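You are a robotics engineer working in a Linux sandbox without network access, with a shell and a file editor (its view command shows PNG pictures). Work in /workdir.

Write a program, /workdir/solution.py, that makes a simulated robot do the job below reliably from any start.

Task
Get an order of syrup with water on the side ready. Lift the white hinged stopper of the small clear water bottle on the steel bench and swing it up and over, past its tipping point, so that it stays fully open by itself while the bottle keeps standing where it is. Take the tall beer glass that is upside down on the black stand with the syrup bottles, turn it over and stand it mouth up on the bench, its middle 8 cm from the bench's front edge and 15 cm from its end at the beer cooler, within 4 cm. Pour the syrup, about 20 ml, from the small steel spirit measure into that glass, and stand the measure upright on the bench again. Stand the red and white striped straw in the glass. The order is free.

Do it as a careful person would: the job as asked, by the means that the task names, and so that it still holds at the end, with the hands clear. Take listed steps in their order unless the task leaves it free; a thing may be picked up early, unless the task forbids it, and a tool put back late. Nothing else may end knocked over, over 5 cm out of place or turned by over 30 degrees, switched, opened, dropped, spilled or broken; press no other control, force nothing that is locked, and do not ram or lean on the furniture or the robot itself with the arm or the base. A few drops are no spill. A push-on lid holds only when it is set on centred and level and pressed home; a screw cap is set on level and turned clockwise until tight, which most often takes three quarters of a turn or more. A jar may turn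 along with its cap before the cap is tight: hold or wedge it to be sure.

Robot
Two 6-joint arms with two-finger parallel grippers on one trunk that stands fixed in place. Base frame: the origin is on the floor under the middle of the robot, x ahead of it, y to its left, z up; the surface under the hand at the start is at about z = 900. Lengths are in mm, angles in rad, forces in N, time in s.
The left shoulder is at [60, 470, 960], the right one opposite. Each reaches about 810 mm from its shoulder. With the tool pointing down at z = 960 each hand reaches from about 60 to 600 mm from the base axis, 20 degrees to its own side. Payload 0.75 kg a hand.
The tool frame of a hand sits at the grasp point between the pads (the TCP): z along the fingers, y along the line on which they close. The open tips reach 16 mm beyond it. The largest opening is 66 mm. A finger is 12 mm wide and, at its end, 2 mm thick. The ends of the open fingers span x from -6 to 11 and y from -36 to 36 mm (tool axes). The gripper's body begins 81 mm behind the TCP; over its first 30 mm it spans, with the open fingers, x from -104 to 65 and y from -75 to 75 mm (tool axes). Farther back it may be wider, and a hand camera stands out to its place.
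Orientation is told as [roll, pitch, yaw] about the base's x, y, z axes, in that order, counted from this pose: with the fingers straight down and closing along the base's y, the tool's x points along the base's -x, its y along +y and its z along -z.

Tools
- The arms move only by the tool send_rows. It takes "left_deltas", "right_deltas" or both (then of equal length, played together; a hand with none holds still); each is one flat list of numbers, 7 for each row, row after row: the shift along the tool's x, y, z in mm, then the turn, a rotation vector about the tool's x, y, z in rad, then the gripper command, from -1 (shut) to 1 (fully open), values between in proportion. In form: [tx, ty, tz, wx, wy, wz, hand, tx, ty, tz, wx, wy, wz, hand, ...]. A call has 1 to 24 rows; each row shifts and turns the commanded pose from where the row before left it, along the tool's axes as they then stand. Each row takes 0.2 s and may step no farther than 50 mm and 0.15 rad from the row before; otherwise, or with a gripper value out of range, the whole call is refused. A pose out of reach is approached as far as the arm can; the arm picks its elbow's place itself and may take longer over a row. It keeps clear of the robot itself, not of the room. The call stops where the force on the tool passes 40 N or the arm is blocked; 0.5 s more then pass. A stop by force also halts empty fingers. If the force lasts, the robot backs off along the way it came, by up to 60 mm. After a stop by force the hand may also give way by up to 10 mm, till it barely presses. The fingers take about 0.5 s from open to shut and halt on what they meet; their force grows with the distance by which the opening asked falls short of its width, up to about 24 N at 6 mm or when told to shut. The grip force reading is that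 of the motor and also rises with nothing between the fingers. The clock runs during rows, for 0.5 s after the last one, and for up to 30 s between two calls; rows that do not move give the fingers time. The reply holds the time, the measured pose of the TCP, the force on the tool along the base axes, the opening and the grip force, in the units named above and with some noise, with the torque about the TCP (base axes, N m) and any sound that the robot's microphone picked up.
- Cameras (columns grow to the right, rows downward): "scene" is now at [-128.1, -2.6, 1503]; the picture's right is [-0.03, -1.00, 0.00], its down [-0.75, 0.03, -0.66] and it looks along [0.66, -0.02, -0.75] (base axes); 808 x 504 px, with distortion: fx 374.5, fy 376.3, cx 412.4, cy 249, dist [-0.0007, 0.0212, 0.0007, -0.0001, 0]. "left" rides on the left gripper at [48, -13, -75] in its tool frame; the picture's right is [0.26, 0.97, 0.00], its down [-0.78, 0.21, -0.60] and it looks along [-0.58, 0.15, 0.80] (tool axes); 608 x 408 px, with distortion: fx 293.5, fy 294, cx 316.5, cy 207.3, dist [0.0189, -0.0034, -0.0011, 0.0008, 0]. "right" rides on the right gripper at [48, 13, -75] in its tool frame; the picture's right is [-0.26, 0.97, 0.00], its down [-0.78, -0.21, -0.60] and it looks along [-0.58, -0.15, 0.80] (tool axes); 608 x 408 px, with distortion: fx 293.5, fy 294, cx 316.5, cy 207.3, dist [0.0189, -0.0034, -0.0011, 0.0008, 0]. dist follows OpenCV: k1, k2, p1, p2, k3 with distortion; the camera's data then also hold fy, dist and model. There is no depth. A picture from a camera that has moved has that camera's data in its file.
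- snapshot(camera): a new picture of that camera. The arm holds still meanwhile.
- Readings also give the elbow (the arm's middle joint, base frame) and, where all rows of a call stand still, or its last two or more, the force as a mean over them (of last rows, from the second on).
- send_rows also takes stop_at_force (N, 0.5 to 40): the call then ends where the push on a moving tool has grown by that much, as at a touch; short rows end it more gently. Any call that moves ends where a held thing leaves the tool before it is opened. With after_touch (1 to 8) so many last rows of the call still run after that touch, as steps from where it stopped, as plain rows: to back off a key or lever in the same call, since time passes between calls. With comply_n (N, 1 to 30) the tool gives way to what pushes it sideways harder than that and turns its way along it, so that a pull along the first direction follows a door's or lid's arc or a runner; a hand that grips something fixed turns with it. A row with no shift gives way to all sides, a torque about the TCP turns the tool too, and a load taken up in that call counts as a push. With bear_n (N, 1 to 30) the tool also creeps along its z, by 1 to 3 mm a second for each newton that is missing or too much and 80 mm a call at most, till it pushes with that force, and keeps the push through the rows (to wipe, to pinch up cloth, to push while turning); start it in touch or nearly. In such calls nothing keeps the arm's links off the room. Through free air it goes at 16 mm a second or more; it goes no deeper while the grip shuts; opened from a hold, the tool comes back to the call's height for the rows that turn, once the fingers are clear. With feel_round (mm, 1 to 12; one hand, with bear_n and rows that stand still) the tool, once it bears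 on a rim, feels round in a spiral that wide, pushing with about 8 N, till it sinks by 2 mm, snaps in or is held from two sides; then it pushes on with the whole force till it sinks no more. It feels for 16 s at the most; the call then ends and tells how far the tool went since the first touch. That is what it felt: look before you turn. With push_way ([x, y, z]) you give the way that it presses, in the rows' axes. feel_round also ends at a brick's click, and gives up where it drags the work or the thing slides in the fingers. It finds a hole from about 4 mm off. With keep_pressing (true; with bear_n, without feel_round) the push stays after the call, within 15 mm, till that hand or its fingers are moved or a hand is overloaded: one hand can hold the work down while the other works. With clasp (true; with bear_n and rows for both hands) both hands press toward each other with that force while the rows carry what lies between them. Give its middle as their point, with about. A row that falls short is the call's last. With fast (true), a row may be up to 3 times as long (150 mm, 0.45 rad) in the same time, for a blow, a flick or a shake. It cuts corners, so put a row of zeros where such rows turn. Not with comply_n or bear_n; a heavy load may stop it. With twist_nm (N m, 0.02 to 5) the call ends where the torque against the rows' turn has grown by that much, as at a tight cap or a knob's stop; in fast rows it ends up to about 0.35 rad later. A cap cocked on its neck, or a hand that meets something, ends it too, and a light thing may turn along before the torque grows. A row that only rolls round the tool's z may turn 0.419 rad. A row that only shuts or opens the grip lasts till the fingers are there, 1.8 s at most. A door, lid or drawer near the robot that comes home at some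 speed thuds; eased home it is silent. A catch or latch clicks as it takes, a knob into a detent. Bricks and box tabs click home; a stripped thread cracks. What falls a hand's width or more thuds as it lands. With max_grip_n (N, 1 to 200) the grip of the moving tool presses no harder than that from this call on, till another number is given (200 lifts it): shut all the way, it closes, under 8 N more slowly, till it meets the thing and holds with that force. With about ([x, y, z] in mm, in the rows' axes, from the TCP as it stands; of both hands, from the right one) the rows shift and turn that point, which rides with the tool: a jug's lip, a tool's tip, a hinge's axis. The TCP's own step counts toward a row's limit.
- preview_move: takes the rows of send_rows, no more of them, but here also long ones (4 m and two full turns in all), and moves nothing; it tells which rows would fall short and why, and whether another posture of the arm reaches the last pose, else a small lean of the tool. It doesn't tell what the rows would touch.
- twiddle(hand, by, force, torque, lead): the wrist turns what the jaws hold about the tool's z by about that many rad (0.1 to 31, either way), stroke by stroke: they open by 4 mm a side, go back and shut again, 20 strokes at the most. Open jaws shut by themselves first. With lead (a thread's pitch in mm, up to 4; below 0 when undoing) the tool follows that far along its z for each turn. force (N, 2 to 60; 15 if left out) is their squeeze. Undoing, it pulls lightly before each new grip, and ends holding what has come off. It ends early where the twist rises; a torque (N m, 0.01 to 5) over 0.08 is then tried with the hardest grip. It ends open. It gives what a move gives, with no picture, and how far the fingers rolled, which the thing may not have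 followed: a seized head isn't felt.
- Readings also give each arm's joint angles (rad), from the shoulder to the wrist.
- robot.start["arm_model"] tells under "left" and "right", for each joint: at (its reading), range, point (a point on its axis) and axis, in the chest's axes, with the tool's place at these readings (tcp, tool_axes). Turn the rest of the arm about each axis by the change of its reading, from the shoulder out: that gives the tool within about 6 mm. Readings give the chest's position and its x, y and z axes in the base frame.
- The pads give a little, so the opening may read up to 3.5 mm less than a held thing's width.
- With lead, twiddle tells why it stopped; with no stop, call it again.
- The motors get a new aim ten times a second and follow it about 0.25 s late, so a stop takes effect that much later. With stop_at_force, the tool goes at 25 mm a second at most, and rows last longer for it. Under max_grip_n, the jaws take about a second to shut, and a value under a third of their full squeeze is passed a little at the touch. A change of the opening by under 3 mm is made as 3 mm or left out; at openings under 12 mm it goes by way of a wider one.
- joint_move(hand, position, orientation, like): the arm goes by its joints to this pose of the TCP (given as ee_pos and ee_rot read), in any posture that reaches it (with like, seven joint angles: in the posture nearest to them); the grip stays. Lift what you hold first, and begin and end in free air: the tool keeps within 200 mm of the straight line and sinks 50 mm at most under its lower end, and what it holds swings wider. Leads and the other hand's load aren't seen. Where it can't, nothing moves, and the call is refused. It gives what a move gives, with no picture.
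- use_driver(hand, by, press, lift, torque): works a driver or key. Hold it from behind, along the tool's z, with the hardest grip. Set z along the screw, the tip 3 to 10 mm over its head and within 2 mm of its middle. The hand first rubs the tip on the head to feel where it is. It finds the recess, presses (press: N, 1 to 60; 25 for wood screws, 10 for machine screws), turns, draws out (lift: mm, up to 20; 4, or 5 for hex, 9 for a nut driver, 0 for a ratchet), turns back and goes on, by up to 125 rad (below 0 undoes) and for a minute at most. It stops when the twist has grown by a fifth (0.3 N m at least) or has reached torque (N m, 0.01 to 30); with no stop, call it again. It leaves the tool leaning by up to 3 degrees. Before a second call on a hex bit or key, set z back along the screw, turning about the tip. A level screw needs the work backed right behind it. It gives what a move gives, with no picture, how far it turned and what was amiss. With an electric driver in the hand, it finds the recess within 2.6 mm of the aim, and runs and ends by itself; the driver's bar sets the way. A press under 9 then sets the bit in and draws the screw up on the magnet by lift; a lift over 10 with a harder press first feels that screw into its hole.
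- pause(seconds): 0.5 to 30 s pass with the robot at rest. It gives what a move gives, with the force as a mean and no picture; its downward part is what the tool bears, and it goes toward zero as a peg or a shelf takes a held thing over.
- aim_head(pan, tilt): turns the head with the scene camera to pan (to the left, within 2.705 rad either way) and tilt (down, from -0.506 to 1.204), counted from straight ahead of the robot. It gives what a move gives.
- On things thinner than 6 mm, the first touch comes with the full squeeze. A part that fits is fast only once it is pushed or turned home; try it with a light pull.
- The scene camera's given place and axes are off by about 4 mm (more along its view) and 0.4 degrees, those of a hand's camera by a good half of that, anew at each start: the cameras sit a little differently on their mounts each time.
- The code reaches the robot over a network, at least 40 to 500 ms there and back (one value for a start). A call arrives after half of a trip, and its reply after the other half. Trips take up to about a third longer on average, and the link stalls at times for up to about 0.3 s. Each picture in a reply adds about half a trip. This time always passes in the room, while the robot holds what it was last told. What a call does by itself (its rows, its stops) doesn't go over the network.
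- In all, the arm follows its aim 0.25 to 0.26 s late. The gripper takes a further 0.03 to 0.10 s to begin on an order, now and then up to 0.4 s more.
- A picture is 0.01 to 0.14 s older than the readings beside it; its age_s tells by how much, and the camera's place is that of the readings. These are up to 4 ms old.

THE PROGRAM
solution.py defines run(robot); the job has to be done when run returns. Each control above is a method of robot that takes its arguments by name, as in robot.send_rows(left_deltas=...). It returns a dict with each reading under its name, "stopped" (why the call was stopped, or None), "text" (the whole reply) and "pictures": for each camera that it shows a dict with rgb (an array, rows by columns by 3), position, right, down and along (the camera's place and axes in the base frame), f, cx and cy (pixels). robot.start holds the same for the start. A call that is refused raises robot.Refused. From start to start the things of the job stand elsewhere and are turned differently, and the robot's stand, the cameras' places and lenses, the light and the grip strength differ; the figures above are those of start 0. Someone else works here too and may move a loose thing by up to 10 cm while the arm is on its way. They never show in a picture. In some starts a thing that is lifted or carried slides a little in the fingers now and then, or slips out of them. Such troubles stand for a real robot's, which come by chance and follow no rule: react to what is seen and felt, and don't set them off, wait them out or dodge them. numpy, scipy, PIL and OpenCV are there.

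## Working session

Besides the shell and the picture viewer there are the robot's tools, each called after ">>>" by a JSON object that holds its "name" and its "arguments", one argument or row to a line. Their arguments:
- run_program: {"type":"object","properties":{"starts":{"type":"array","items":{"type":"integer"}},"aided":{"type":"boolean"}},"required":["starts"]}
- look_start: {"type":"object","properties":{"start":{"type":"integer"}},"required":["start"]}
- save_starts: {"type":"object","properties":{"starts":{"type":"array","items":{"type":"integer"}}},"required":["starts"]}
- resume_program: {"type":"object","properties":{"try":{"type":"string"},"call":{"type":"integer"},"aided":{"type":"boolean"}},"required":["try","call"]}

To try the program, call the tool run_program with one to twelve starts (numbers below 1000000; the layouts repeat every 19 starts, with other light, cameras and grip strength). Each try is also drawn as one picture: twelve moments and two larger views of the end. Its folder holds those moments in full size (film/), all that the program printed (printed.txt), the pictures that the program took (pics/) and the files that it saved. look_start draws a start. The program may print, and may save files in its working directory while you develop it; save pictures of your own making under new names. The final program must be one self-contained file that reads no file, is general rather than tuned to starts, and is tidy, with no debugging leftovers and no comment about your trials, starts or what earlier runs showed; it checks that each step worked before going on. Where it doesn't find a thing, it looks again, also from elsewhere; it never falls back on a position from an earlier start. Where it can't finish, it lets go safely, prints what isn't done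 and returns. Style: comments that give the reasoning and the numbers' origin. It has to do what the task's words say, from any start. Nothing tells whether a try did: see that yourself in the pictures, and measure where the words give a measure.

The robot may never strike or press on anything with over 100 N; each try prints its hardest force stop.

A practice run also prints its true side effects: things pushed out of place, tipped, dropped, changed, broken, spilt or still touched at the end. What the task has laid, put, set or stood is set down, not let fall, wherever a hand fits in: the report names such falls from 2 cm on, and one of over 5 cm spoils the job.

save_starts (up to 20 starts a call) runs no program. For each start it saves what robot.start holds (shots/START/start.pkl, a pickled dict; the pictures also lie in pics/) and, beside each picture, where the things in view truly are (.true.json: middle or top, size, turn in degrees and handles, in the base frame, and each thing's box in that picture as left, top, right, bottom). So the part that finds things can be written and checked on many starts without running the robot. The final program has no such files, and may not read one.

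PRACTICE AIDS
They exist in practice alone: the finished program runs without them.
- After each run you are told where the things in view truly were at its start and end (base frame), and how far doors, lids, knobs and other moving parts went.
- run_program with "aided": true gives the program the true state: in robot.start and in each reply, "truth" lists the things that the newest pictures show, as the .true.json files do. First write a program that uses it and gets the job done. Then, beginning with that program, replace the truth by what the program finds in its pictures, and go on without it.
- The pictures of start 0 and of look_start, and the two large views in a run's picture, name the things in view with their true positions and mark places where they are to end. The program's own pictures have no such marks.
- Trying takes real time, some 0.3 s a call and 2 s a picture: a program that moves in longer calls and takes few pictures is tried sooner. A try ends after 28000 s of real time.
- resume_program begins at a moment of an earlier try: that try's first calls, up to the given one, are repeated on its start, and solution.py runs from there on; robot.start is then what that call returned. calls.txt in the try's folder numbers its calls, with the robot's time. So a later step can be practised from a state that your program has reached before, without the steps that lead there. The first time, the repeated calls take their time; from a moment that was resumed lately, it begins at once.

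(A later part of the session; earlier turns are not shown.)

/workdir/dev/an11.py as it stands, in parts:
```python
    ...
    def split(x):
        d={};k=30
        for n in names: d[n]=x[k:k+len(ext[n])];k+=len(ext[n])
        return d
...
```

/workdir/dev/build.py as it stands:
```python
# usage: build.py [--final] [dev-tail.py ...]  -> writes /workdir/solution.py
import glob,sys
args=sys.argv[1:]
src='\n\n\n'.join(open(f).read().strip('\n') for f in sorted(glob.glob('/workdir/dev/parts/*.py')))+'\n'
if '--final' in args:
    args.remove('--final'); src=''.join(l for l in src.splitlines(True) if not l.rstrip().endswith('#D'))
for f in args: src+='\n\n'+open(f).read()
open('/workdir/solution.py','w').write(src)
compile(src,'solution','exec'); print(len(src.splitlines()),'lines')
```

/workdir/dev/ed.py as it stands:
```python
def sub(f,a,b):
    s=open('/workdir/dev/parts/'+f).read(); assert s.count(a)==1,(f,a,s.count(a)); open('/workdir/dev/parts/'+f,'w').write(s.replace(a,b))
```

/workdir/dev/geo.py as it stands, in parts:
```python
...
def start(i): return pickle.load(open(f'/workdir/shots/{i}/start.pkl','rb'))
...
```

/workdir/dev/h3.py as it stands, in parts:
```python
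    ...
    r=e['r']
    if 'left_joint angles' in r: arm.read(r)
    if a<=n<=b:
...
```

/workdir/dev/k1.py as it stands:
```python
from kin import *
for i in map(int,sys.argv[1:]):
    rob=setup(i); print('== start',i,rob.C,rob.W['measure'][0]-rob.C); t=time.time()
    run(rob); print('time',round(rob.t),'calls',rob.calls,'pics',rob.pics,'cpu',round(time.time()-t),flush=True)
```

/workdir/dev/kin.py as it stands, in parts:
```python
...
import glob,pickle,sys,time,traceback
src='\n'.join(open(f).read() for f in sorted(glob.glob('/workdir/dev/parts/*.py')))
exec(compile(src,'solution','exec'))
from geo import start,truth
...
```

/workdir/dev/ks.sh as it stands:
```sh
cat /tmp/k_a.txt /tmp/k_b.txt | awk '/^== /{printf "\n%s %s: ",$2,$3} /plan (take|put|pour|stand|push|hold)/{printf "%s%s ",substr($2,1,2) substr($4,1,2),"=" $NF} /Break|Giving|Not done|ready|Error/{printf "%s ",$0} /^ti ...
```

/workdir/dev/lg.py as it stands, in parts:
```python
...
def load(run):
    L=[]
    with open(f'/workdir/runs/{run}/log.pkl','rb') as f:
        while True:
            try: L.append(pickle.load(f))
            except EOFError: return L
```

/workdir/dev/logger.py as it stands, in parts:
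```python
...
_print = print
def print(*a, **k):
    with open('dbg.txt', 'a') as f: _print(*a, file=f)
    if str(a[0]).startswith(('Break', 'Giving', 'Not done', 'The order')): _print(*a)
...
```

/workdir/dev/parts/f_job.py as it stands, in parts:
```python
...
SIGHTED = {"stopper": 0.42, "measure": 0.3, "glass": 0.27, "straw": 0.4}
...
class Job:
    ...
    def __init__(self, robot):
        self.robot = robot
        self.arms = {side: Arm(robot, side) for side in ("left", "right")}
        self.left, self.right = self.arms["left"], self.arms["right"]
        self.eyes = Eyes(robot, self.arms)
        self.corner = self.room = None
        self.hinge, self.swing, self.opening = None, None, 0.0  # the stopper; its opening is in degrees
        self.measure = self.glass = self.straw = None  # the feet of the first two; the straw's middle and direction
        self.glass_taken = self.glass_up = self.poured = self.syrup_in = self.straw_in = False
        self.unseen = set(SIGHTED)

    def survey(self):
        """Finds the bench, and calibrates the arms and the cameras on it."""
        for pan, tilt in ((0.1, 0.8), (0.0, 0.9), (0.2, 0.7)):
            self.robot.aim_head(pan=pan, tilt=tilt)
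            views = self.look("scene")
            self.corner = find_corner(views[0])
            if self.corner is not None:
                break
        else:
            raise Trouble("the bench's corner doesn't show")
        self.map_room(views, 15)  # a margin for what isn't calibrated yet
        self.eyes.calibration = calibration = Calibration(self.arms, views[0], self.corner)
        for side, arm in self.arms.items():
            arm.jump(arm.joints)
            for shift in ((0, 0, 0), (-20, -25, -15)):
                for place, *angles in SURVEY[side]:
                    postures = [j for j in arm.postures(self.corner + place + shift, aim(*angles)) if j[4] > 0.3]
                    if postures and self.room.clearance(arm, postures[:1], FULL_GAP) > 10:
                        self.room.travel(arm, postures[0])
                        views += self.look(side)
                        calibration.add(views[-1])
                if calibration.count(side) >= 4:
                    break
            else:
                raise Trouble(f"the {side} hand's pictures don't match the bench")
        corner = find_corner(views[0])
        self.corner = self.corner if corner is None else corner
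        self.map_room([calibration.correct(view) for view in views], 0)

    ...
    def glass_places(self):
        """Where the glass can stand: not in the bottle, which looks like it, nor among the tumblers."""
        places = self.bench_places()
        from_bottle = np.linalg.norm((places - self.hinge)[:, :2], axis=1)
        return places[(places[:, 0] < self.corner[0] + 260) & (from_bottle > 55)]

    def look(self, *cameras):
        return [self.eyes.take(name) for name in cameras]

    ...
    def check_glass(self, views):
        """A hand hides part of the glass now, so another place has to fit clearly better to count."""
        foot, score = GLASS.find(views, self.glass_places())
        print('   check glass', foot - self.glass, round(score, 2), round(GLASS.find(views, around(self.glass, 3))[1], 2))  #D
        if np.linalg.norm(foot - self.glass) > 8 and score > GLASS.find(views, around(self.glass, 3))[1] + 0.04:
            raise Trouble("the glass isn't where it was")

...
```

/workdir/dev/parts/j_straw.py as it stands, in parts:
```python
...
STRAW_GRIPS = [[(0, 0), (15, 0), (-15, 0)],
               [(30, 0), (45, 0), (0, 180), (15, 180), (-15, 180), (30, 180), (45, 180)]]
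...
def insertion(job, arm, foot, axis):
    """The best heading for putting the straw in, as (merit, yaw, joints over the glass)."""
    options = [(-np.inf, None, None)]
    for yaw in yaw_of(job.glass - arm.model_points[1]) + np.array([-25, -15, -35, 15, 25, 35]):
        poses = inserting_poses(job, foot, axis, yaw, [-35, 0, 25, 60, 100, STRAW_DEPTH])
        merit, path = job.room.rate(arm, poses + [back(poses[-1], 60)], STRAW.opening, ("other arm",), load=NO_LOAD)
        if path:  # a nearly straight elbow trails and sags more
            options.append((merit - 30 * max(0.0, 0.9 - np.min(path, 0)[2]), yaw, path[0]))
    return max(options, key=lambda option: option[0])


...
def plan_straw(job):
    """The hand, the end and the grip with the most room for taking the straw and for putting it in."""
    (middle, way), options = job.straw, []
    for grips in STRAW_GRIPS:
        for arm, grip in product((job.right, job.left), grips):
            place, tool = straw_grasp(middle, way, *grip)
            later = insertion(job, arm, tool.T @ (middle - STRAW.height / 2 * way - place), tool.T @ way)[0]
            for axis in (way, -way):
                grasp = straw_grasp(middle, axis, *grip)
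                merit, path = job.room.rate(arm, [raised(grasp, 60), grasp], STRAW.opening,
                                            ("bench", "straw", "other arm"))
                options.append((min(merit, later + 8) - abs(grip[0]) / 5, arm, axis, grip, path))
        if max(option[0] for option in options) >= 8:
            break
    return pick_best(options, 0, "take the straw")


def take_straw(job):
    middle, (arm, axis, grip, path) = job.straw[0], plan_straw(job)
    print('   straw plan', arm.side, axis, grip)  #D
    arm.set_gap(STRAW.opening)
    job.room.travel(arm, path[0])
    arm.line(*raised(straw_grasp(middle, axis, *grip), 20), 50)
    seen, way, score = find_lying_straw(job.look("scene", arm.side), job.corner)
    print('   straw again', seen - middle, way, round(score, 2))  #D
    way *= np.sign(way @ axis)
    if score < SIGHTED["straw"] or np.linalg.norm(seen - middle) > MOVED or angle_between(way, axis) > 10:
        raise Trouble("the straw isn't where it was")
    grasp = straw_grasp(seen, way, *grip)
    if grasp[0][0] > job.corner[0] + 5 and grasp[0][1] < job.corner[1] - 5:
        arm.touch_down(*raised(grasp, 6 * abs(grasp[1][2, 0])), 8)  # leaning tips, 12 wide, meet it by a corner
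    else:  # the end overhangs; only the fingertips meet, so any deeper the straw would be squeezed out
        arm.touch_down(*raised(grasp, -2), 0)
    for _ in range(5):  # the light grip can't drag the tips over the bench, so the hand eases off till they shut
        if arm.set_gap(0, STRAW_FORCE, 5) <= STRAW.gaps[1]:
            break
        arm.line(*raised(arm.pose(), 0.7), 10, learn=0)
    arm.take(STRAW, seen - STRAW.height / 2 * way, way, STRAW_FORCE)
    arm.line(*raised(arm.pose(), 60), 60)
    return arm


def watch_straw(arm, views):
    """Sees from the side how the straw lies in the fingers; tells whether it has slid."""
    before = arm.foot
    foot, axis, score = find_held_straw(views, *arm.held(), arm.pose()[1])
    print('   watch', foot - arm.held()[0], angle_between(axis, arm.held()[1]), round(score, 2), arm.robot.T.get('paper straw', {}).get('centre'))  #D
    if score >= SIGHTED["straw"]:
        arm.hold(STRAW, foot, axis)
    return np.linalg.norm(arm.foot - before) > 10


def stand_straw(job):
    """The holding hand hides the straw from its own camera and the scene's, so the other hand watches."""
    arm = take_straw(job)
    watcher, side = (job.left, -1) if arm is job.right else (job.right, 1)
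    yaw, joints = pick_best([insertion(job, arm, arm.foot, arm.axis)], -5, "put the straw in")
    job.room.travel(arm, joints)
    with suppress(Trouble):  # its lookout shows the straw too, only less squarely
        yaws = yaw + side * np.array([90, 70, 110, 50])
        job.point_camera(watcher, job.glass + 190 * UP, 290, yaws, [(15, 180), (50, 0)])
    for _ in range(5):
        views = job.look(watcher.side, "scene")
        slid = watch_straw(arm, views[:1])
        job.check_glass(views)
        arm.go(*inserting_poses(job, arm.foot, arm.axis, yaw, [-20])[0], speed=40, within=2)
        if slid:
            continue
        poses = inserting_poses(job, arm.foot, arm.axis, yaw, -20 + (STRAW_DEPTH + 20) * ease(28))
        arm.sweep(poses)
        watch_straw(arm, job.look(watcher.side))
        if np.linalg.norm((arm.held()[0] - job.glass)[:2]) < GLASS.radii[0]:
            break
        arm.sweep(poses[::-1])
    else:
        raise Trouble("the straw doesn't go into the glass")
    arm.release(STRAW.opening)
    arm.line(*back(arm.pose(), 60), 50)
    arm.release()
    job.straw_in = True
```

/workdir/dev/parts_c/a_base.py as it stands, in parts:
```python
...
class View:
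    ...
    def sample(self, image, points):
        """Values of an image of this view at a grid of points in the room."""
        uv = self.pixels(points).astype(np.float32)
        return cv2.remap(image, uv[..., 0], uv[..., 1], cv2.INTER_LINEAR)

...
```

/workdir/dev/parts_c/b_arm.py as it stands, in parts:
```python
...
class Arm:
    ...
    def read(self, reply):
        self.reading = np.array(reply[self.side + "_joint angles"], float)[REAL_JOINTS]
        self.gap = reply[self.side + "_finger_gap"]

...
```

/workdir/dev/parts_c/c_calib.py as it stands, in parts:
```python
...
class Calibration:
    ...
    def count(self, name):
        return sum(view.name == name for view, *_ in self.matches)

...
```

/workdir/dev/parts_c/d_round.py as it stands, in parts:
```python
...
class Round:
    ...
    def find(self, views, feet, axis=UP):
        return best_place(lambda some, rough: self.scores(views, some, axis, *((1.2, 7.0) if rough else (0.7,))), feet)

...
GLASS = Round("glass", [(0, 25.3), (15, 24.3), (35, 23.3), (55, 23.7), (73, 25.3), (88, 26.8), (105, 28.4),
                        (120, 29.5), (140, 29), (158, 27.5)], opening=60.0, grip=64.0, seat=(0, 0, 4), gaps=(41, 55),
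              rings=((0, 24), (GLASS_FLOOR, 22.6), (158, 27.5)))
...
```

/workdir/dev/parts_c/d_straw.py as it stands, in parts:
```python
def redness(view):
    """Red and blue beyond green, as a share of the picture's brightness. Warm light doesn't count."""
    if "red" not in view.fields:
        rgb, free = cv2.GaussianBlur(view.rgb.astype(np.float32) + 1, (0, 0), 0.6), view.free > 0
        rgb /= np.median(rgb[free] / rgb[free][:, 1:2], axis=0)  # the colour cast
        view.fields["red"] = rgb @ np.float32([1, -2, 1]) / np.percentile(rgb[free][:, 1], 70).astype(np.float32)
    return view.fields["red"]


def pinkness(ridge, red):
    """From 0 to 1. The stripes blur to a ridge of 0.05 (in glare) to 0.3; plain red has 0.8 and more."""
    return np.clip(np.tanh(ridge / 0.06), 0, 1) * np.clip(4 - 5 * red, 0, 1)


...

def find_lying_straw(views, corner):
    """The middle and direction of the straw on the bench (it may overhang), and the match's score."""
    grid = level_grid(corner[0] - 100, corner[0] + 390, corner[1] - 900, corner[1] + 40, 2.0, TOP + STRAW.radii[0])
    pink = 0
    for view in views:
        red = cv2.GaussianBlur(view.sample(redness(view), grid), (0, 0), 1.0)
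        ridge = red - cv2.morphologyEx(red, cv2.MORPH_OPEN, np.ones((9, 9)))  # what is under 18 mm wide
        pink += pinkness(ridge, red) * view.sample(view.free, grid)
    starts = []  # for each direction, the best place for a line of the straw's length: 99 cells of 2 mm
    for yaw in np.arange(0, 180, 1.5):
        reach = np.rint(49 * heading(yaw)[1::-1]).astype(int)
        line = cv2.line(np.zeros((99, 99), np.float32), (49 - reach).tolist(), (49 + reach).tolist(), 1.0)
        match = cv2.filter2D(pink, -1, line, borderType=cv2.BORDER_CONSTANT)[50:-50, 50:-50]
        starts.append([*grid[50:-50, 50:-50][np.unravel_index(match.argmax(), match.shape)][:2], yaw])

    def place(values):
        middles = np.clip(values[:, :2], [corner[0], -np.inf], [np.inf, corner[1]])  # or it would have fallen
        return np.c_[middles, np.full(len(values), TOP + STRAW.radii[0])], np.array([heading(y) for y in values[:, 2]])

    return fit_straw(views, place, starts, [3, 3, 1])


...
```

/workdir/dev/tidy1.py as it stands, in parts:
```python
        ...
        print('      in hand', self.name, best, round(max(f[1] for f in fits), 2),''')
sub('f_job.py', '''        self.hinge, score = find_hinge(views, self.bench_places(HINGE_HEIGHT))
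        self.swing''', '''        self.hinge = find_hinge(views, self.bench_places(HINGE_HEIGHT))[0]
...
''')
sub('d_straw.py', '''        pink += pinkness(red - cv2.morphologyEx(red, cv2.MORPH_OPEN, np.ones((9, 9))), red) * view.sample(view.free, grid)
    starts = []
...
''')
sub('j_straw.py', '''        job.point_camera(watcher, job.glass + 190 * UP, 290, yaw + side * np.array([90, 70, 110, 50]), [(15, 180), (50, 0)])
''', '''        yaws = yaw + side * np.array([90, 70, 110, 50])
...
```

View /workdir/pics/a.png

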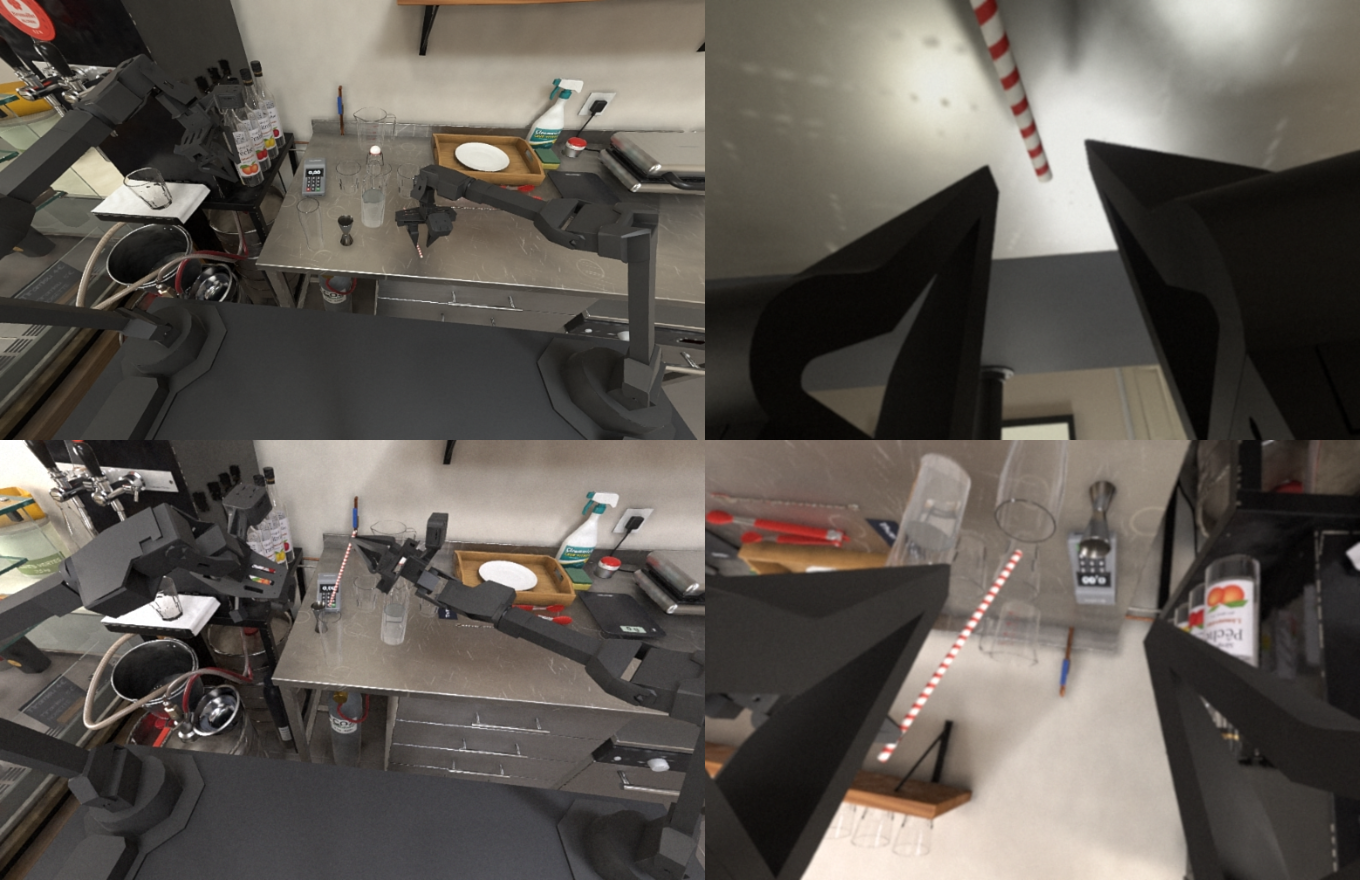

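```bash
cd /workdir/dev; python3 - <<'EOF'
from ed import sub
sub('d_straw.py','''        pink += pinkness(ridge, red) * view.sample(view.free, grid)
''','''        pink += (pinkness(ridge, red) - 0.1) * view.sample(view.free, grid)  # bare bench counts less than hidden
''')
sub('f_job.py','''        """A hand hides part of the glass now, so another place has to fit clearly better to count."""
        foot, score = GLASS.find(views, self.glass_places())
''','''        """A hand hides part of the glass now, so another place within 110 has to fit clearly better to count."""
        places = self.glass_places()
        foot, score = GLASS.find(views, places[np.linalg.norm(places - self.glass, axis=1) < 110])
''')
sub('f_job.py','''        self.unseen = set(SIGHTED)

''','''        self.unseen = set(SIGHTED)
        self.straw_tries = Counter()  # by hand and grip

''')
sub('j_straw.py','''        if path:  # a nearly straight elbow trails and sags more
            options.append((merit - 30 * max''','''        if path:  # a nearly straight elbow trails and sags more, and has no reach left for corrections
            options.append((merit - 80 * max''')
sub('j_straw.py','''    """The hand, the end and the grip with the most room for taking the straw and for putting it in."""
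''','''    """The hand, the end and the grip with the most room for taking the straw and for putting it in.

    Each earlier try of a grip halves its merit, so that what has failed isn't just repeated.
    """
''')
sub('j_straw.py','''                options.append((min(merit, later + 8) - abs(grip[0]) / 5, arm, axis, grip, path))
''','''                merit = min(merit, later + 8) - abs(grip[0]) / 5
                options.append((merit / 2 ** job.straw_tries[arm.side, grip], arm, axis, grip, path))
''')
sub('j_straw.py','''    print('   straw plan', arm.side, axis, grip)  #D
''','''    print('   straw plan', arm.side, axis, grip)  #D
    job.straw_tries[arm.side, grip] += 1
''')
EOF
cat > st_rep.py <<'EOF'
# replays the looks before the straw's grasp from DEV runs
import glob,pickle,sys,os
src='\n'.join(open(f).read() for f in sorted(glob.glob('/workdir/dev/parts/*.py')))
old=open('/workdir/dev/parts_c/d_straw.py').read().replace('def find_lying_straw','def find_old')
exec(compile(old+src,'solution','exec'))
from PIL import Image
np.set_printoptions(precision=2,suppress=True,linewidth=200)
def entries(d):
    L=[]
    with open(d+'/log.pkl','rb') as f:
        while True:
            try: L.append(pickle.load(f))
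            except EOFError: return L
class Fake:
    def snapshot(s,camera):
        p=dict(s.L[s.k]['r']['pictures'][camera]); p['rgb']=np.array(Image.open('%s/pics/%03d_%s.png'%(s.d,s.k,camera)).convert('RGB')); return {'pictures':{camera:p}}
def load(d,n,rob):
    class U(pickle.Unpickler):
        def persistent_load(s,name): return rob if name=='robot' else globals()[name]
    return U(open('%s/state_%d.pkl'%(d,n),'rb')).load()[0]
for d in sys.argv[1:]:
    rob=Fake(); rob.d=d; L=rob.L=entries(d); saves=sorted(int(f.split('_')[-1][:-4]) for f in glob.glob(d+'/state_*.pkl')); T=None; n=0
    for k in range(len(L)-3):
        for t in L[k]['r'].get('truth',[]):
            if t['name']=='paper straw': T=t
        cams=[L[k+j]['kw'].get('camera') for j in range(3)]
        grasp=L[k]['tag']=='stand_straw' and cams[0]=='scene' and cams[1] in('left','right')
        insp=L[k]['tag']=='inspect' and cams==['scene','left','right']
        if (grasp or insp) and n<6 and T and T['centre'][2]<910:
            job=load(d,max([s for s in saves if s<=k] or saves[:1]),rob); n+=1
            last=[e['r'] for e in L[:k] if 'left_joint angles' in e['r']][-1]
            for a in job.arms.values(): a.read(last)
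            views=[]
            for j in range(2 if grasp else 3): rob.k=k+j; views+=job.look(cams[j])
            o=[f(views,job.corner) for f in (find_old,find_lying_straw)]
            print(d[-3:],k,'grasp' if grasp else 'insp ',*[((m-T['centre'])[:2].round(),round(s,2)) for m,w,s in o])
EOF
python3 st_rep.py /workdir/runs/035_start10[0-4] > /tmp/r_a.txt 2>&1 & python3 st_rep.py /workdir/runs/035_start10[5-9] > /tmp/r_b.txt 2>&1; wait; cat /tmp/r_a.txt /tmp/r_b.txt | sed 's/array//g; s/np.float64//g; s/np.float32//g'
```

```text
Traceback (most recent call last):
  File "/workdir/dev/st_rep.py", line 34, in <module>
    for j in range(2 if grasp else 3): rob.k=k+j; views+=job.look(cams[j])
                                                         ~~~~~~~~^^^^^^^^^
  File "solution", line 1373, in look
  File "solution", line 1241, in take
  File "/workdir/dev/st_rep.py", line 16, in snapshot
    p=dict(s.L[s.k]['r']['pictures'][camera]); p['rgb']=np.(Image.open('%s/pics/%03d_%s.png'%(s.d,s.k,camera)).convert('RGB')); return {'pictures':{camera:p}}
                                                                 ~~~~~~~~~~^^^^^^^^^^^^^^^^^^^^^^^^^^^^^^^^^^^^^^^^
FileNotFoundError: [Errno 2] No such file or directory: '/workdir/runs/035_start100/pics/034_scene.png'
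Traceback (most recent call last):
  File "/workdir/dev/st_rep.py", line 34, in <module>
    for j in range(2 if grasp else 3): rob.k=k+j; views+=job.look(cams[j])
                                                         ~~~~~~~~^^^^^^^^^
  File "solution", line 1373, in look
  File "solution", line 1241, in take
  File "/workdir/dev/st_rep.py", line 16, in snapshot
    p=dict(s.L[s.k]['r']['pictures'][camera]); p['rgb']=np.(Image.open('%s/pics/%03d_%s.png'%(s.d,s.k,camera)).convert('RGB')); return {'pictures':{camera:p}}
                                                                 ~~~~~~~~~~^^^^^^^^^^^^^^^^^^^^^^^^^^^^^^^^^^^^^^^^
FileNotFoundError: [Errno 2] No such file or directory: '/workdir/runs/035_start105/pics/034_scene.png'
```

```bash
cd /workdir/dev; python3 - <<'EOF'
import pickle,os
d='/workdir/runs/035_start102'
L=[]
with open(d+'/log.pkl','rb') as f:
    while True:
        try: L.append(pickle.load(f))
        except EOFError: break
print([(k,e['kw']['camera'][0]) for k,e in enumerate(L) if e['name']=='snapshot'][:22])
print(sorted(f for f in os.listdir(d+'/pics') if f.endswith('png'))[:26], [f for f in os.listdir(d) if 'state' in f])
EOF
```

```text
[(2, 's'), (5, 'l'), (7, 'l'), (9, 'l'), (11, 'l'), (13, 'l'), (16, 'l'), (20, 'r'), (23, 'r'), (25, 'r'), (27, 'r'), (30, 'r'), (34, 's'), (35, 'l'), (36, 'r'), (39, 'l'), (45, 'l'), (54, 'l'), (56, 'l'), (62, 'l'), (69, 's'), (70, 'l')]
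['000_left.png', '000_right.png', '000_scene.png', '002_scene.png', '006_left.png', '009_left.png', '012_left.png', '015_left.png', '018_left.png', '022_left.png', '028_right.png', '032_right.png', '035_right.png', '038_right.png', '042_right.png', '048_scene.png', '049_left.png', '050_right.png', '054_left.png', '061_left.png', '074_left.png', '076_left.png', '084_left.png', '093_scene.png', '094_left.png', '095_right.png'] ['state_87.pkl', 'state_151.pkl', 'state_103.pkl', 'state_71.pkl', 'state_135.pkl', 'state_119.pkl', 'state_36.pkl']
```

```bash
cd /workdir/dev; python3 - <<'EOF'
s=open('st_rep.py').read()
s=s.replace("'%s/pics/%03d_%s.png'%(s.d,s.k,camera)","s.files[s.k]")
s=s.replace("    for k in range(len(L)-3):","    rob.files=dict(zip([k for k,e in enumerate(L) if e['name']=='snapshot'],sorted(glob.glob(d+'/pics/*.png'))[3:]))\n    for k in range(len(L)-3):")
open('st_rep.py','w').write(s)
EOF
python3 st_rep.py /workdir/runs/035_start10[0-4] > /tmp/r_a.txt 2>&1 & python3 st_rep.py /workdir/runs/035_start10[5-9] > /tmp/r_b.txt 2>&1; wait; cat /tmp/r_a.txt /tmp/r_b.txt | sed 's/array//g; s/np.float64//g; s/np.float32//g'
```

```text
100 34 insp  (([2., 1.]), (1.0)) (([2., 1.]), (1.0))
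100 88 insp  (([2., 1.]), (1.0)) (([2., 1.]), (1.0))
100 95 grasp (([ 7., -1.]), (1.0)) (([ 7., -0.]), (1.0))
100 138 insp  (([2., 1.]), (1.0)) (([2., 1.]), (1.0))
100 145 grasp (([5., 0.]), (1.0)) (([5., 0.]), (1.0))
100 186 insp  (([2., 1.]), (1.0)) (([2., 1.]), (1.0))
101 34 insp  (([10.,  2.]), (1.0)) (([10.,  2.]), (1.0))
101 67 insp  (([11.,  2.]), (0.99)) (([11.,  2.]), (0.99))
101 74 grasp (([10.,  1.]), (0.78)) (([10.,  1.]), (0.78))
102 34 insp  (([4., 5.]), (0.89)) (([5., 5.]), (0.89))
102 69 insp  (([4., 5.]), (0.88)) (([4., 5.]), (0.88))
102 76 grasp (([-155.,  -42.]), (0.31)) (([3., 3.]), (0.56))
102 85 insp  (([4., 5.]), (0.89)) (([4., 5.]), (0.89))
102 92 grasp (([-155.,  -42.]), (0.31)) (([-0.,  4.]), (0.56))
102 101 insp  (([3., 4.]), (0.89)) (([3., 4.]), (0.89))
103 34 insp  (([5., 6.]), (0.99)) (([5., 6.]), (0.99))
103 95 insp  (([4., 4.]), (0.98)) (([4., 4.]), (0.98))
103 102 grasp (([4., 5.]), (0.99)) (([4., 5.]), (0.99))
104 34 insp  (([-7.,  3.]), (0.99)) (([-7.,  3.]), (0.99))
104 91 insp  (([-7.,  3.]), (0.99)) (([-7.,  3.]), (0.99))
104 97 grasp (([-5.,  4.]), (1.0)) (([-5.,  4.]), (1.0))
105 34 insp  (([-1.,  2.]), (1.0)) (([-1.,  2.]), (1.0))
105 72 insp  (([-1.,  2.]), (1.0)) (([-1.,  2.]), (1.0))
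105 79 grasp (([-1.,  3.]), (1.0)) (([-1.,  3.]), (1.0))
106 33 insp  (([3., 0.]), (0.99)) (([3., 0.]), (0.99))
106 66 insp  (([ 3., -0.]), (0.99)) (([ 3., -0.]), (0.99))
106 74 grasp (([ 8., -3.]), (0.99)) (([ 8., -3.]), (0.99))
107 34 insp  (([ 2., -4.]), (0.99)) (([ 2., -4.]), (0.99))
107 72 insp  (([ 2., -3.]), (0.95)) (([ 2., -3.]), (0.95))
107 79 grasp (([ 5., -6.]), (1.0)) (([ 5., -6.]), (1.0))
108 33 insp  (([ 3., -2.]), (0.99)) (([ 3., -2.]), (0.99))
108 68 insp  (([ 3., -2.]), (0.95)) (([ 3., -2.]), (0.95))
108 75 grasp (([ 2., -4.]), (0.93)) (([ 2., -4.]), (0.93))
108 121 insp  (([ 2., -4.]), (0.93)) (([ 4., -1.]), (0.93))
108 128 grasp (([ 2., -4.]), (0.93)) (([ 4., -2.]), (0.93))
108 179 insp  (([ 2., -4.]), (0.93)) (([ 2., -4.]), (0.93))
109 34 insp  (([5., 2.]), (0.99)) (([5., 2.]), (0.99))
109 70 insp  (([5., 2.]), (0.99)) (([5., 2.]), (0.99))
109 77 grasp (([6., 2.]), (0.91)) (([6., 2.]), (0.91))
```

```bash
cd /workdir/dev; cat > t_grips.py <<'EOF'
_to_do=to_do
def to_do(job):
    return [(g,s) for g,s in _to_do(job) if 'stopper' not in g and 'syrup' not in g]
_plan=plan_straw
_k=[]
def plan_straw(job):
    global STRAW_GRIPS
    if not _k:
        x=round([t for t in job.robot.start['truth'] if t['name']=='paper straw'][0]['centre'][0])
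        _k.append(x); STRAW_GRIPS=[[{322:(45,0),419:(-15,180),444:(0,180)}.get(x,(30,180))]]+STRAW_GRIPS
    r=_plan(job); _print('grip',STRAW_GRIPS[0],r[0].side,r[2]); return r
EOF
rm -rf q; python3 k1.py 0 1 2 3 4 5 6 7 8 9 > /tmp/k_a.txt & python3 k1.py 10 11 12 13 14 15 16 17 18 > /tmp/k_b.txt; wait; sh ks.sh; echo; grep -h "straw plan" /tmp/k_a.txt /tmp/k_b.txt | awk '{print $3,$(NF-1),$NF}' | sort | uniq -c; python3 build.py logger.py t_grips.py
```

```text
start 0: pust=30.0 hobo=28.4 tame=11.5 stme=12.0 tagl=5.1 stgl=26.2 tame=30.0 po13=13.4 stme=22.4 tast=17.9 pust=24.8 The order is ready. 423
start 1: pust=30.0 hobo=30.0 tagl=6.2 stgl=26.3 tame=30.0 po13=13.1 stme=22.2 tast=27.0 pust=24.9 The order is ready. 388
start 2: pust=30.0 hobo=30.0 tagl=6.2 stgl=26.3 tame=30.0 po13=13.1 stme=22.1 tast=27.0 pust=24.8 The order is ready. 392
start 3: pust=28.0 hobo=30.0 tagl=6.5 stgl=29.5 tame=20.6 po13=13.4 stme=21.7 tast=27.0 pust=24.0 The order is ready. 383
start 4: pust=30.0 hobo=30.0 tagl=6.5 stgl=26.3 tame=14.7 po13=13.1 stme=21.6 tast=27.0 pust=24.9 The order is ready. 383
start 5: pust=30.0 hobo=30.0 tame=30.0 stme=28.3 tagl=5.1 stgl=26.3 tame=30.0 po13=13.4 stme=22.5 tast=27.0 pust=24.8 The order is ready. 421
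start 6: pust=30.0 hobo=30.0 tagl=6.5 stgl=26.3 tame=18.7 po13=13.1 stme=21.7 tast=27.0 pust=24.9 The order is ready. 384
start 7: pust=30.0 hobo=30.0 tagl=6.5 stgl=26.3 tame=26.7 po12=12.9 stme=18.9 tast=27.0 pust=24.9 The order is ready. 391
start 8: pust=30.0 hobo=30.0 tame=30.0 stme=29.7 tagl=5.1 stgl=29.5 tame=30.0 po13=13.4 stme=22.4 tast=27.0 pust=24.9 The order is ready. 409
start 9: pust=30.0 hobo=30.0 tame=30.0 stme=29.7 tagl=5.1 stgl=29.5 tame=30.0 po13=13.4 stme=22.4 tast=27.0 pust=24.9 The order is ready. 410
start 10: pust=30.0 hobo=30.0 tagl=5.1 stgl=26.3 tame=30.0 po13=13.4 stme=22.4 tast=27.0 pust=24.8 The order is ready. 392
start 11: pust=26.0 hobo=30.0 tagl=6.5 stgl=29.5 tame=25.2 po13=13.4 stme=22.5 tast=21.8 pust=14.0 The order is ready. 377
start 12: pust=30.0 hobo=30.0 tagl=5.1 stgl=29.5 tame=28.1 po13=13.1 stme=21.9 tast=27.0 pust=24.9 The order is ready. 384
start 13: pust=26.0 hobo=30.0 tagl=6.2 stgl=29.5 tame=30.0 po13=13.1 stme=22.2 tast=27.0 pust=24.4 The order is ready. 371
start 14: pust=30.0 hobo=28.4 tagl=6.5 stgl=26.3 tame=30.0 po13=13.4 stme=22.5 tast=27.0 pust=24.9 The order is ready. 382
start 15: pust=30.0 hobo=30.0 tame=29.8 stme=29.7 tagl=5.1 stgl=26.3 tame=30.0 po13=13.4 stme=22.5 tast=27.0 pust=24.9 The order is ready. 425
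start 16: pust=30.0 hobo=30.0 tame=29.5 stme=29.2 tagl=5.1 stgl=26.4 tame=30.0 po13=13.4 stme=22.4 tast=27.0 pust=24.9 The order is ready. 419
start 17: pust=30.0 hobo=30.0 tame=30.0 stme=29.3 tagl=5.1 stgl=26.3 tame=30.0 po13=13.4 stme=22.4 tast=27.0 pust=24.9 The order is ready. 423
start 18: pust=26.0 hobo=30.0 tame=30.0 stme=28.9 tagl=5.1 stgl=29.5 tame=30.0 po13=13.4 stme=22.3 tast=27.0 pust=24.5 The order is ready. 411

      1 right (0, 0)
     18 right (15, 0)
1968 lines
```

>>> {"name": "run_program", "arguments": {
  "starts": [100,102,108,110],
  "aided": true
}}

```text
start 100: the program ran to its end; ended at 299 s after 126 calls; force stops 0; side effects: none; picture: runs/036_start100/film.png
truly, at the start (base frame, mm): swing stopper middle [448.0, -20.0, 1143.0], turned to 0.0 degrees (shut 0.0, open 125.0); tall beer glass middle [538.0, 451.0, 979.0], turned 75.0 degrees; steel work bench top [620.0, -460.0, 900.0], turned -90.0 degrees; spirit measure middle [338.0, 64.0, 944.0], turned 94.0 degrees; paper straw middle [322.0, -163.0, 903.0], turned -11.0 degrees; black steel stand middle [733.0, 620.0, 450.0], turned -90.0 degrees; water flow lever middle [435.0, 563.0, 1274.0], turned to 80.0 degrees (shut 0.0, open 90.0); faceted tumbler middle [396.0, 601.0, 1021.0], turned -80.0 degrees; chilled water tap handle middle [403.0, 598.0, 1339.0], turned to 0.0 degrees (shut 0.0, open 48.0); paper towel middle [419.0, 638.0, 971.0], its own corners [[346.0, 775.0, 973.0], [346.0, 519.0, 947.0], [492.0, 512.0, 950.0], [492.0, 775.0, 974.0]], 96% lying open; drip tray grid middle [419.0, 651.0, 970.0], turned -90.0 degrees; syrup bottle cap middle [616.0, 431.0, 1206.0], turned -48.0 degrees; peach syrup bottle middle [616.0, 431.0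, 1058.0], turned -48.0 degrees; bar spoon middle [535.0, -360.0, 904.0], turned -90.0 degrees; syrup bottle cap middle [701.0, 432.0, 1206.0], turned -28.0 degrees; braided beer hose middle [402.0, 512.0, 768.0]
truly, at the end (base frame, mm): swing stopper middle [448.0, -20.0, 1143.0], turned to 0.0 degrees (shut 0.0, open 125.0); tall beer glass middle [340.0, 138.0, 979.0], turned -11.0 degrees; spirit measure middle [446.0, 204.0, 944.0], turned 130.0 degrees; paper straw middle [333.0, 132.0, 1010.0], turned 47.0 degrees; black steel stand middle [733.0, 620.0, 450.0], turned -90.0 degrees; small water bottle middle [450.0, -20.0, 1023.0], turned -90.0 degrees; syrup bottle cap middle [616.0, 431.0, 1206.0], turned -48.0 degrees; card reader cancel key middle [555.0, 206.0, 925.0], slid to -0.0 (shut 0.0, open 2.0); card reader zero key middle [557.0, 190.0, 925.0], slid to -0.0 (shut 0.0, open 2.0); card reader seven key middle [571.0, 208.0, 928.0], slid to -0.0 (shut 0.0, open 2.0); card reader enter key middle [559.0, 173.0, 925.0], slid to -0.0 (shut 0.0, open 2.0); card reader eight key middle [573.0, 192.0, 928.0], slid to -0.0 (shut 0.0, open 2.0); chilled water tap handle middle [403.0, 598.0, 1339.0], turned to 0.0 degrees (shut 0.0, open 48.0); card reader four key middle [587.0, 211.0, 931.0], slid to -0.0 (shut 0.0, open 2.0); peach syrup bottle middle [616.0, 431.0, 1058.0], turned -48.0 degrees; card reader nine key middle [576.0, 176.0, 928.0], slid to -0.0 (shut 0.0, open 2.0)
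truly, parts that move: swing stopper turns from 0 (shut) to 125 (open) degrees: 0 at the start, 0 to 0 on the way, 0 at the end; water flow lever turns from 0 (shut) to 90 (open) degrees: 80 at the start, 80 to 80 on the way, 80 at the end; chilled water tap handle turns from 0 (shut) to 48 (open) degrees: 0 at the start, 0 to 0 on the way, 0 at the end; card reader cancel key slides from 0 (shut) to 2 (open) mm: -0 at the start, -0 to -0 on the way, -0 at the end; card reader zero key slides from 0 (shut) to 2 (open) mm: -0 at the start, -0 to -0 on the way, -0 at the end; card reader enter key slides from 0 (shut) to 2 (open) mm: -0 at the start, -0 to -0 on the way, -0 at the end; card reader seven key slides from 0 (shut) to 2 (open) mm: -0 at the start, -0 to -0 on the way, -0 at the end; top drawer slides from 0 (shut) to 475 (open) mm: 0 at the start, 0 to 0 on the way, 0 at the end
grip [(45, 0)] right (15, 0)
The order is ready.

start 102: the program ran to its end; ended at 303 s after 109 calls; force stops 0; side effects: none; picture: runs/036_start102/film.png
truly, at the start (base frame, mm): swing stopper middle [448.0, 30.0, 1143.0], turned to 0.0 degrees (shut 0.0, open 125.0); tall beer glass middle [538.0, 501.0, 979.0], turned 75.0 degrees; steel work bench top [620.0, -410.0, 900.0], turned -90.0 degrees; spirit measure middle [363.0, 100.0, 944.0], turned -124.0 degrees; paper straw middle [419.0, -93.0, 903.0], turned -167.0 degrees; black steel stand middle [733.0, 670.0, 450.0], turned -90.0 degrees; faceted tumbler middle [396.0, 651.0, 1021.0], turned -80.0 degrees; chilled water tap handle middle [403.0, 648.0, 1339.0], turned to 0.0 degrees (shut 0.0, open 48.0); paper towel middle [419.0, 688.0, 971.0], its own corners [[346.0, 825.0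, 973.0], [346.0, 569.0, 947.0], [492.0, 562.0, 950.0], [492.0, 825.0, 974.0]], 96% lying open; syrup bottle cap middle [616.0, 481.0, 1206.0], turned -48.0 degrees; drip tray grid middle [419.0, 701.0, 970.0], turned -90.0 degrees; beer tap handle middle [403.0, 733.0, 1345.0], turned to 0.0 degrees (shut 0.0, open 48.0); peach syrup bottle middle [616.0, 481.0, 1058.0], turned -48.0 degrees; bar spoon middle [535.0, -310.0, 904.0], turned -90.0 degrees; syrup bottle cap middle [701.0, 482.0, 1206.0], turned -28.0 degrees; card reader cancel key middle [555.0, 256.0, 925.0], slid to -0.0 (shut 0.0, open 2.0)
truly, at the end (base frame, mm): swing stopper middle [448.0, 30.0, 1143.0], turned to 0.0 degrees (shut 0.0, open 125.0); tall beer glass middle [341.0, 187.0, 979.0], turned -12.0 degrees; spirit measure middle [363.0, 100.0, 944.0], turned -124.0 degrees; paper straw middle [334.0, 179.0, 1010.0], turned -140.0 degrees; black steel stand middle [733.0, 670.0, 450.0], turned -90.0 degrees; small water bottle middle [450.0, 30.0, 1023.0], turned -90.0 degrees; syrup bottle cap middle [616.0, 481.0, 1206.0], turned -48.0 degrees; card reader cancel key middle [555.0, 256.0, 925.0], slid to -0.0 (shut 0.0, open 2.0); card reader zero key middle [557.0, 240.0, 925.0], slid to -0.0 (shut 0.0, open 2.0); card reader seven key middle [571.0, 258.0, 928.0], slid to -0.0 (shut 0.0, open 2.0); card reader enter key middle [559.0, 223.0, 925.0], slid to -0.0 (shut 0.0, open 2.0); chilled water tap handle middle [403.0, 648.0, 1339.0], turned to 0.0 degrees (shut 0.0, open 48.0); card reader eight key middle [573.0, 242.0, 928.0], slid to -0.0 (shut 0.0, open 2.0); peach syrup bottle middle [616.0, 481.0, 1058.0], turned -48.0 degrees; card reader four key middle [587.0, 261.0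, 931.0], slid to -0.0 (shut 0.0, open 2.0); faceted tumbler middle [396.0, 651.0, 1021.0], turned -80.0 degrees
truly, parts that move: swing stopper turns from 0 (shut) to 125 (open) degrees: 0 at the start, 0 to 0 on the way, 0 at the end; chilled water tap handle turns from 0 (shut) to 48 (open) degrees: 0 at the start, 0 to 0 on the way, 0 at the end; beer tap handle turns from 0 (shut) to 48 (open) degrees: 0 at the start, 0 to 0 on the way, 0 at the end; card reader cancel key slides from 0 (shut) to 2 (open) mm: -0 at the start, -0 to -0 on the way, -0 at the end; kitchen scale tare button slides from 0 (shut) to 2 (open) mm: -0 at the start, -0 to -0 on the way, -0 at the end; card reader eight key slides from 0 (shut) to 2 (open) mm: -0 at the start, -0 to -0 on the way, -0 at the end; card reader zero key slides from 0 (shut) to 2 (open) mm: -0 at the start, -0 to -0 on the way, -0 at the end; card reader enter key slides from 0 (shut) to 2 (open) mm: -0 at the start, -0 to -0 on the way, -0 at the end
grip [(-15, 180)] right (-15, 180)
The order is ready.

start 108: the program ran to its end; ended at 261 s after 108 calls; force stops 0; side effects: none; picture: runs/036_start108/film.png
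truly, at the start (base frame, mm): swing stopper middle [548.0, -20.0, 1143.0], turned to 0.0 degrees (shut 0.0, open 125.0); tall beer glass middle [638.0, 451.0, 979.0], turned 75.0 degrees; steel work bench top [720.0, -460.0, 900.0], turned -90.0 degrees; spirit measure middle [568.0, 199.0, 944.0], turned 0.0 degrees; paper straw middle [444.0, -39.0, 903.0], turned -123.0 degrees; black steel stand middle [834.0, 620.0, 450.0], turned -90.0 degrees; faceted tumbler middle [496.0, 601.0, 1021.0], turned -80.0 degrees; water flow lever middle [535.0, 563.0, 1274.0], turned to 80.0 degrees (shut 0.0, open 90.0); chilled water tap handle middle [503.0, 598.0, 1339.0], turned to 0.0 degrees (shut 0.0, open 48.0); beer flow lever middle [535.0, 648.0, 1274.0], turned to 80.0 degrees (shut 0.0, open 90.0); paper towel middle [519.0, 638.0, 971.0], its own corners [[446.0, 775.0, 973.0], [446.0, 519.0, 947.0], [592.0, 512.0, 950.0], [592.0, 775.0, 974.0]], 96% lying open; drip tray grid middle [519.0, 651.0, 970.0], turned -90.0 degrees; beer tap handle middle [503.0, 683.0, 1345.0], turned to 0.0 degrees (shut 0.0, open 48.0); syrup bottle cap middle [716.0, 431.0, 1206.0], turned -48.0 degrees; bar spoon middle [635.0, -360.0, 904.0], turned -90.0 degrees; peach syrup bottle middle [716.0, 431.0, 1058.0], turned -48.0 degrees
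truly, at the end (base frame, mm): swing stopper middle [548.0, -20.0, 1143.0], turned to 0.0 degrees (shut 0.0, open 125.0); tall beer glass middle [436.0, 139.0, 979.0], turned -14.0 degrees; spirit measure middle [568.0, 199.0, 944.0], turned 0.0 degrees; paper straw middle [435.0, 128.0, 1010.0], turned -98.0 degrees; black steel stand middle [834.0, 620.0, 450.0], turned -90.0 degrees; small water bottle middle [550.0, -20.0, 1023.0], turned -90.0 degrees; syrup bottle cap middle [716.0, 431.0, 1206.0], turned -48.0 degrees; card reader cancel key middle [655.0, 206.0, 925.0], slid to -0.0 (shut 0.0, open 2.0); card reader zero key middle [657.0, 190.0, 925.0], slid to -0.0 (shut 0.0, open 2.0); card reader seven key middle [671.0, 208.0, 928.0], slid to -0.0 (shut 0.0, open 2.0); chilled water tap handle middle [503.0, 598.0, 1339.0], turned to 0.0 degrees (shut 0.0, open 48.0); card reader enter key middle [659.0, 173.0, 925.0], slid to -0.0 (shut 0.0, open 2.0); card reader eight key middle [673.0, 192.0, 928.0], slid to -0.0 (shut 0.0, open 2.0); faceted tumbler middle [496.0, 601.0, 1021.0], turned -80.0 degrees; peach syrup bottle middle [716.0, 431.0, 1058.0], turned -48.0 degrees; card reader four key middle [687.0, 211.0, 931.0], slid to -0.0 (shut 0.0, open 2.0)
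truly, parts that move: swing stopper turns from 0 (shut) to 125 (open) degrees: 0 at the start, 0 to 0 on the way, 0 at the end; water flow lever turns from 0 (shut) to 90 (open) degrees: 80 at the start, 80 to 80 on the way, 80 at the end; chilled water tap handle turns from 0 (shut) to 48 (open) degrees: 0 at the start, 0 to 0 on the way, 0 at the end; beer flow lever turns from 0 (shut) to 90 (open) degrees: 80 at the start, 80 to 80 on the way, 80 at the end; beer tap handle turns from 0 (shut) to 48 (open) degrees: 0 at the start, 0 to 0 on the way, 0 at the end; card reader zero key slides from 0 (shut) to 2 (open) mm: -0 at the start, -0 to -0 on the way, -0 at the end; card reader enter key slides from 0 (shut) to 2 (open) mm: -0 at the start, -0 to -0 on the way, -0 at the end; card reader eight key slides from 0 (shut) to 2 (open) mm: -0 at the start, -0 to -0 on the way, -0 at the end
grip [(0, 180)] right (0, 180)
The order is ready.

start 110: the program ran to its end; ended at 284 s after 135 calls; force stops 0; side effects: none; picture: runs/036_start110/film.png
truly, at the start (base frame, mm): swing stopper middle [448.0, -20.0, 1143.0], turned to 0.0 degrees (shut 0.0, open 125.0); tall beer glass middle [538.0, 451.0, 979.0], turned 75.0 degrees; steel work bench top [620.0, -460.0, 900.0], turned -90.0 degrees; spirit measure middle [460.0, 72.0, 944.0], turned 145.0 degrees; paper straw middle [297.0, -19.0, 903.0], turned 76.0 degrees; black steel stand middle [733.0, 620.0, 450.0], turned -90.0 degrees; faceted tumbler middle [396.0, 601.0, 1021.0], turned -80.0 degrees; paper towel middle [419.0, 638.0, 971.0], its own corners [[346.0, 775.0, 973.0], [346.0, 519.0, 947.0], [492.0, 512.0, 950.0], [492.0, 775.0, 974.0]], 96% lying open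; drip tray grid middle [419.0, 651.0, 970.0], turned -90.0 degrees; syrup bottle cap middle [616.0, 431.0, 1206.0], turned -48.0 degrees; peach syrup bottle middle [616.0, 431.0, 1058.0], turned -48.0 degrees; bar spoon middle [535.0, -360.0, 904.0], turned -90.0 degrees; syrup bottle cap middle [701.0, 432.0, 1206.0], turned -28.0 degrees; braided beer hose middle [402.0, 512.0, 768.0]; tongs middle [625.0, -436.0, 915.0], turned -90.0 degrees; strawberry syrup bottle middle [701.0, 432.0, 1058.0], turned -28.0 degrees
truly, at the end (base frame, mm): swing stopper middle [448.0, -20.0, 1143.0], turned to 0.0 degrees (shut 0.0, open 125.0); tall beer glass middle [340.0, 137.0, 979.0], turned -9.0 degrees; spirit measure middle [446.0, 203.0, 944.0], turned 145.0 degrees; paper straw middle [332.0, 130.0, 1010.0], turned 42.0 degrees; black steel stand middle [733.0, 620.0, 450.0], turned -90.0 degrees; small water bottle middle [450.0, -20.0, 1023.0], turned -90.0 degrees; syrup bottle cap middle [616.0, 431.0, 1206.0], turned -48.0 degrees; card reader cancel key middle [555.0, 206.0, 925.0], slid to -0.0 (shut 0.0, open 2.0); card reader zero key middle [557.0, 190.0, 925.0], slid to -0.0 (shut 0.0, open 2.0); card reader seven key middle [571.0, 208.0, 928.0], slid to -0.0 (shut 0.0, open 2.0); card reader enter key middle [559.0, 173.0, 925.0], slid to -0.0 (shut 0.0, open 2.0); card reader eight key middle [573.0, 192.0, 928.0], slid to -0.0 (shut 0.0, open 2.0); chilled water tap handle middle [403.0, 598.0, 1339.0], turned to 0.0 degrees (shut 0.0, open 48.0); peach syrup bottle middle [616.0, 431.0, 1058.0], turned -48.0 degrees; card reader four key middle [587.0, 211.0, 931.0], slid to -0.0 (shut 0.0, open 2.0); faceted tumbler middle [396.0, 601.0, 1021.0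], turned -80.0 degrees
truly, parts that move: swing stopper turns from 0 (shut) to 125 (open) degrees: 0 at the start, 0 to 0 on the way, 0 at the end; water flow lever turns from 0 (shut) to 90 (open) degrees: 80 at the start, 80 to 80 on the way, 80 at the end; chilled water tap handle turns from 0 (shut) to 48 (open) degrees: 0 at the start, 0 to 0 on the way, 0 at the end; card reader cancel key slides from 0 (shut) to 2 (open) mm: -0 at the start, -0 to -0 on the way, -0 at the end; card reader zero key slides from 0 (shut) to 2 (open) mm: -0 at the start, -0 to -0 on the way, -0 at the end; card reader enter key slides from 0 (shut) to 2 (open) mm: -0 at the start, -0 to -0 on the way, -0 at the end; card reader seven key slides from 0 (shut) to 2 (open) mm: -0 at the start, -0 to -0 on the way, -0 at the end; card reader eight key slides from 0 (shut) to 2 (open) mm: -0 at the start, -0 to -0 on the way, -0 at the end
grip [(30, 180)] right (30, 180)
The order is ready.
```

```bash
cd /workdir/dev; python3 build.py --final && python3 lint.py; cp /workdir/solution.py final_d.py
```

```text
1886 lines
unused top run
1879 print(f"Breaking off {steps[0].__name__}: {trouble}.")
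1884 print(f"Giving up: {trouble}.")
1886 print("Not done: " + "; ".join(missing) + "." if missing else "The order is ready.")
```

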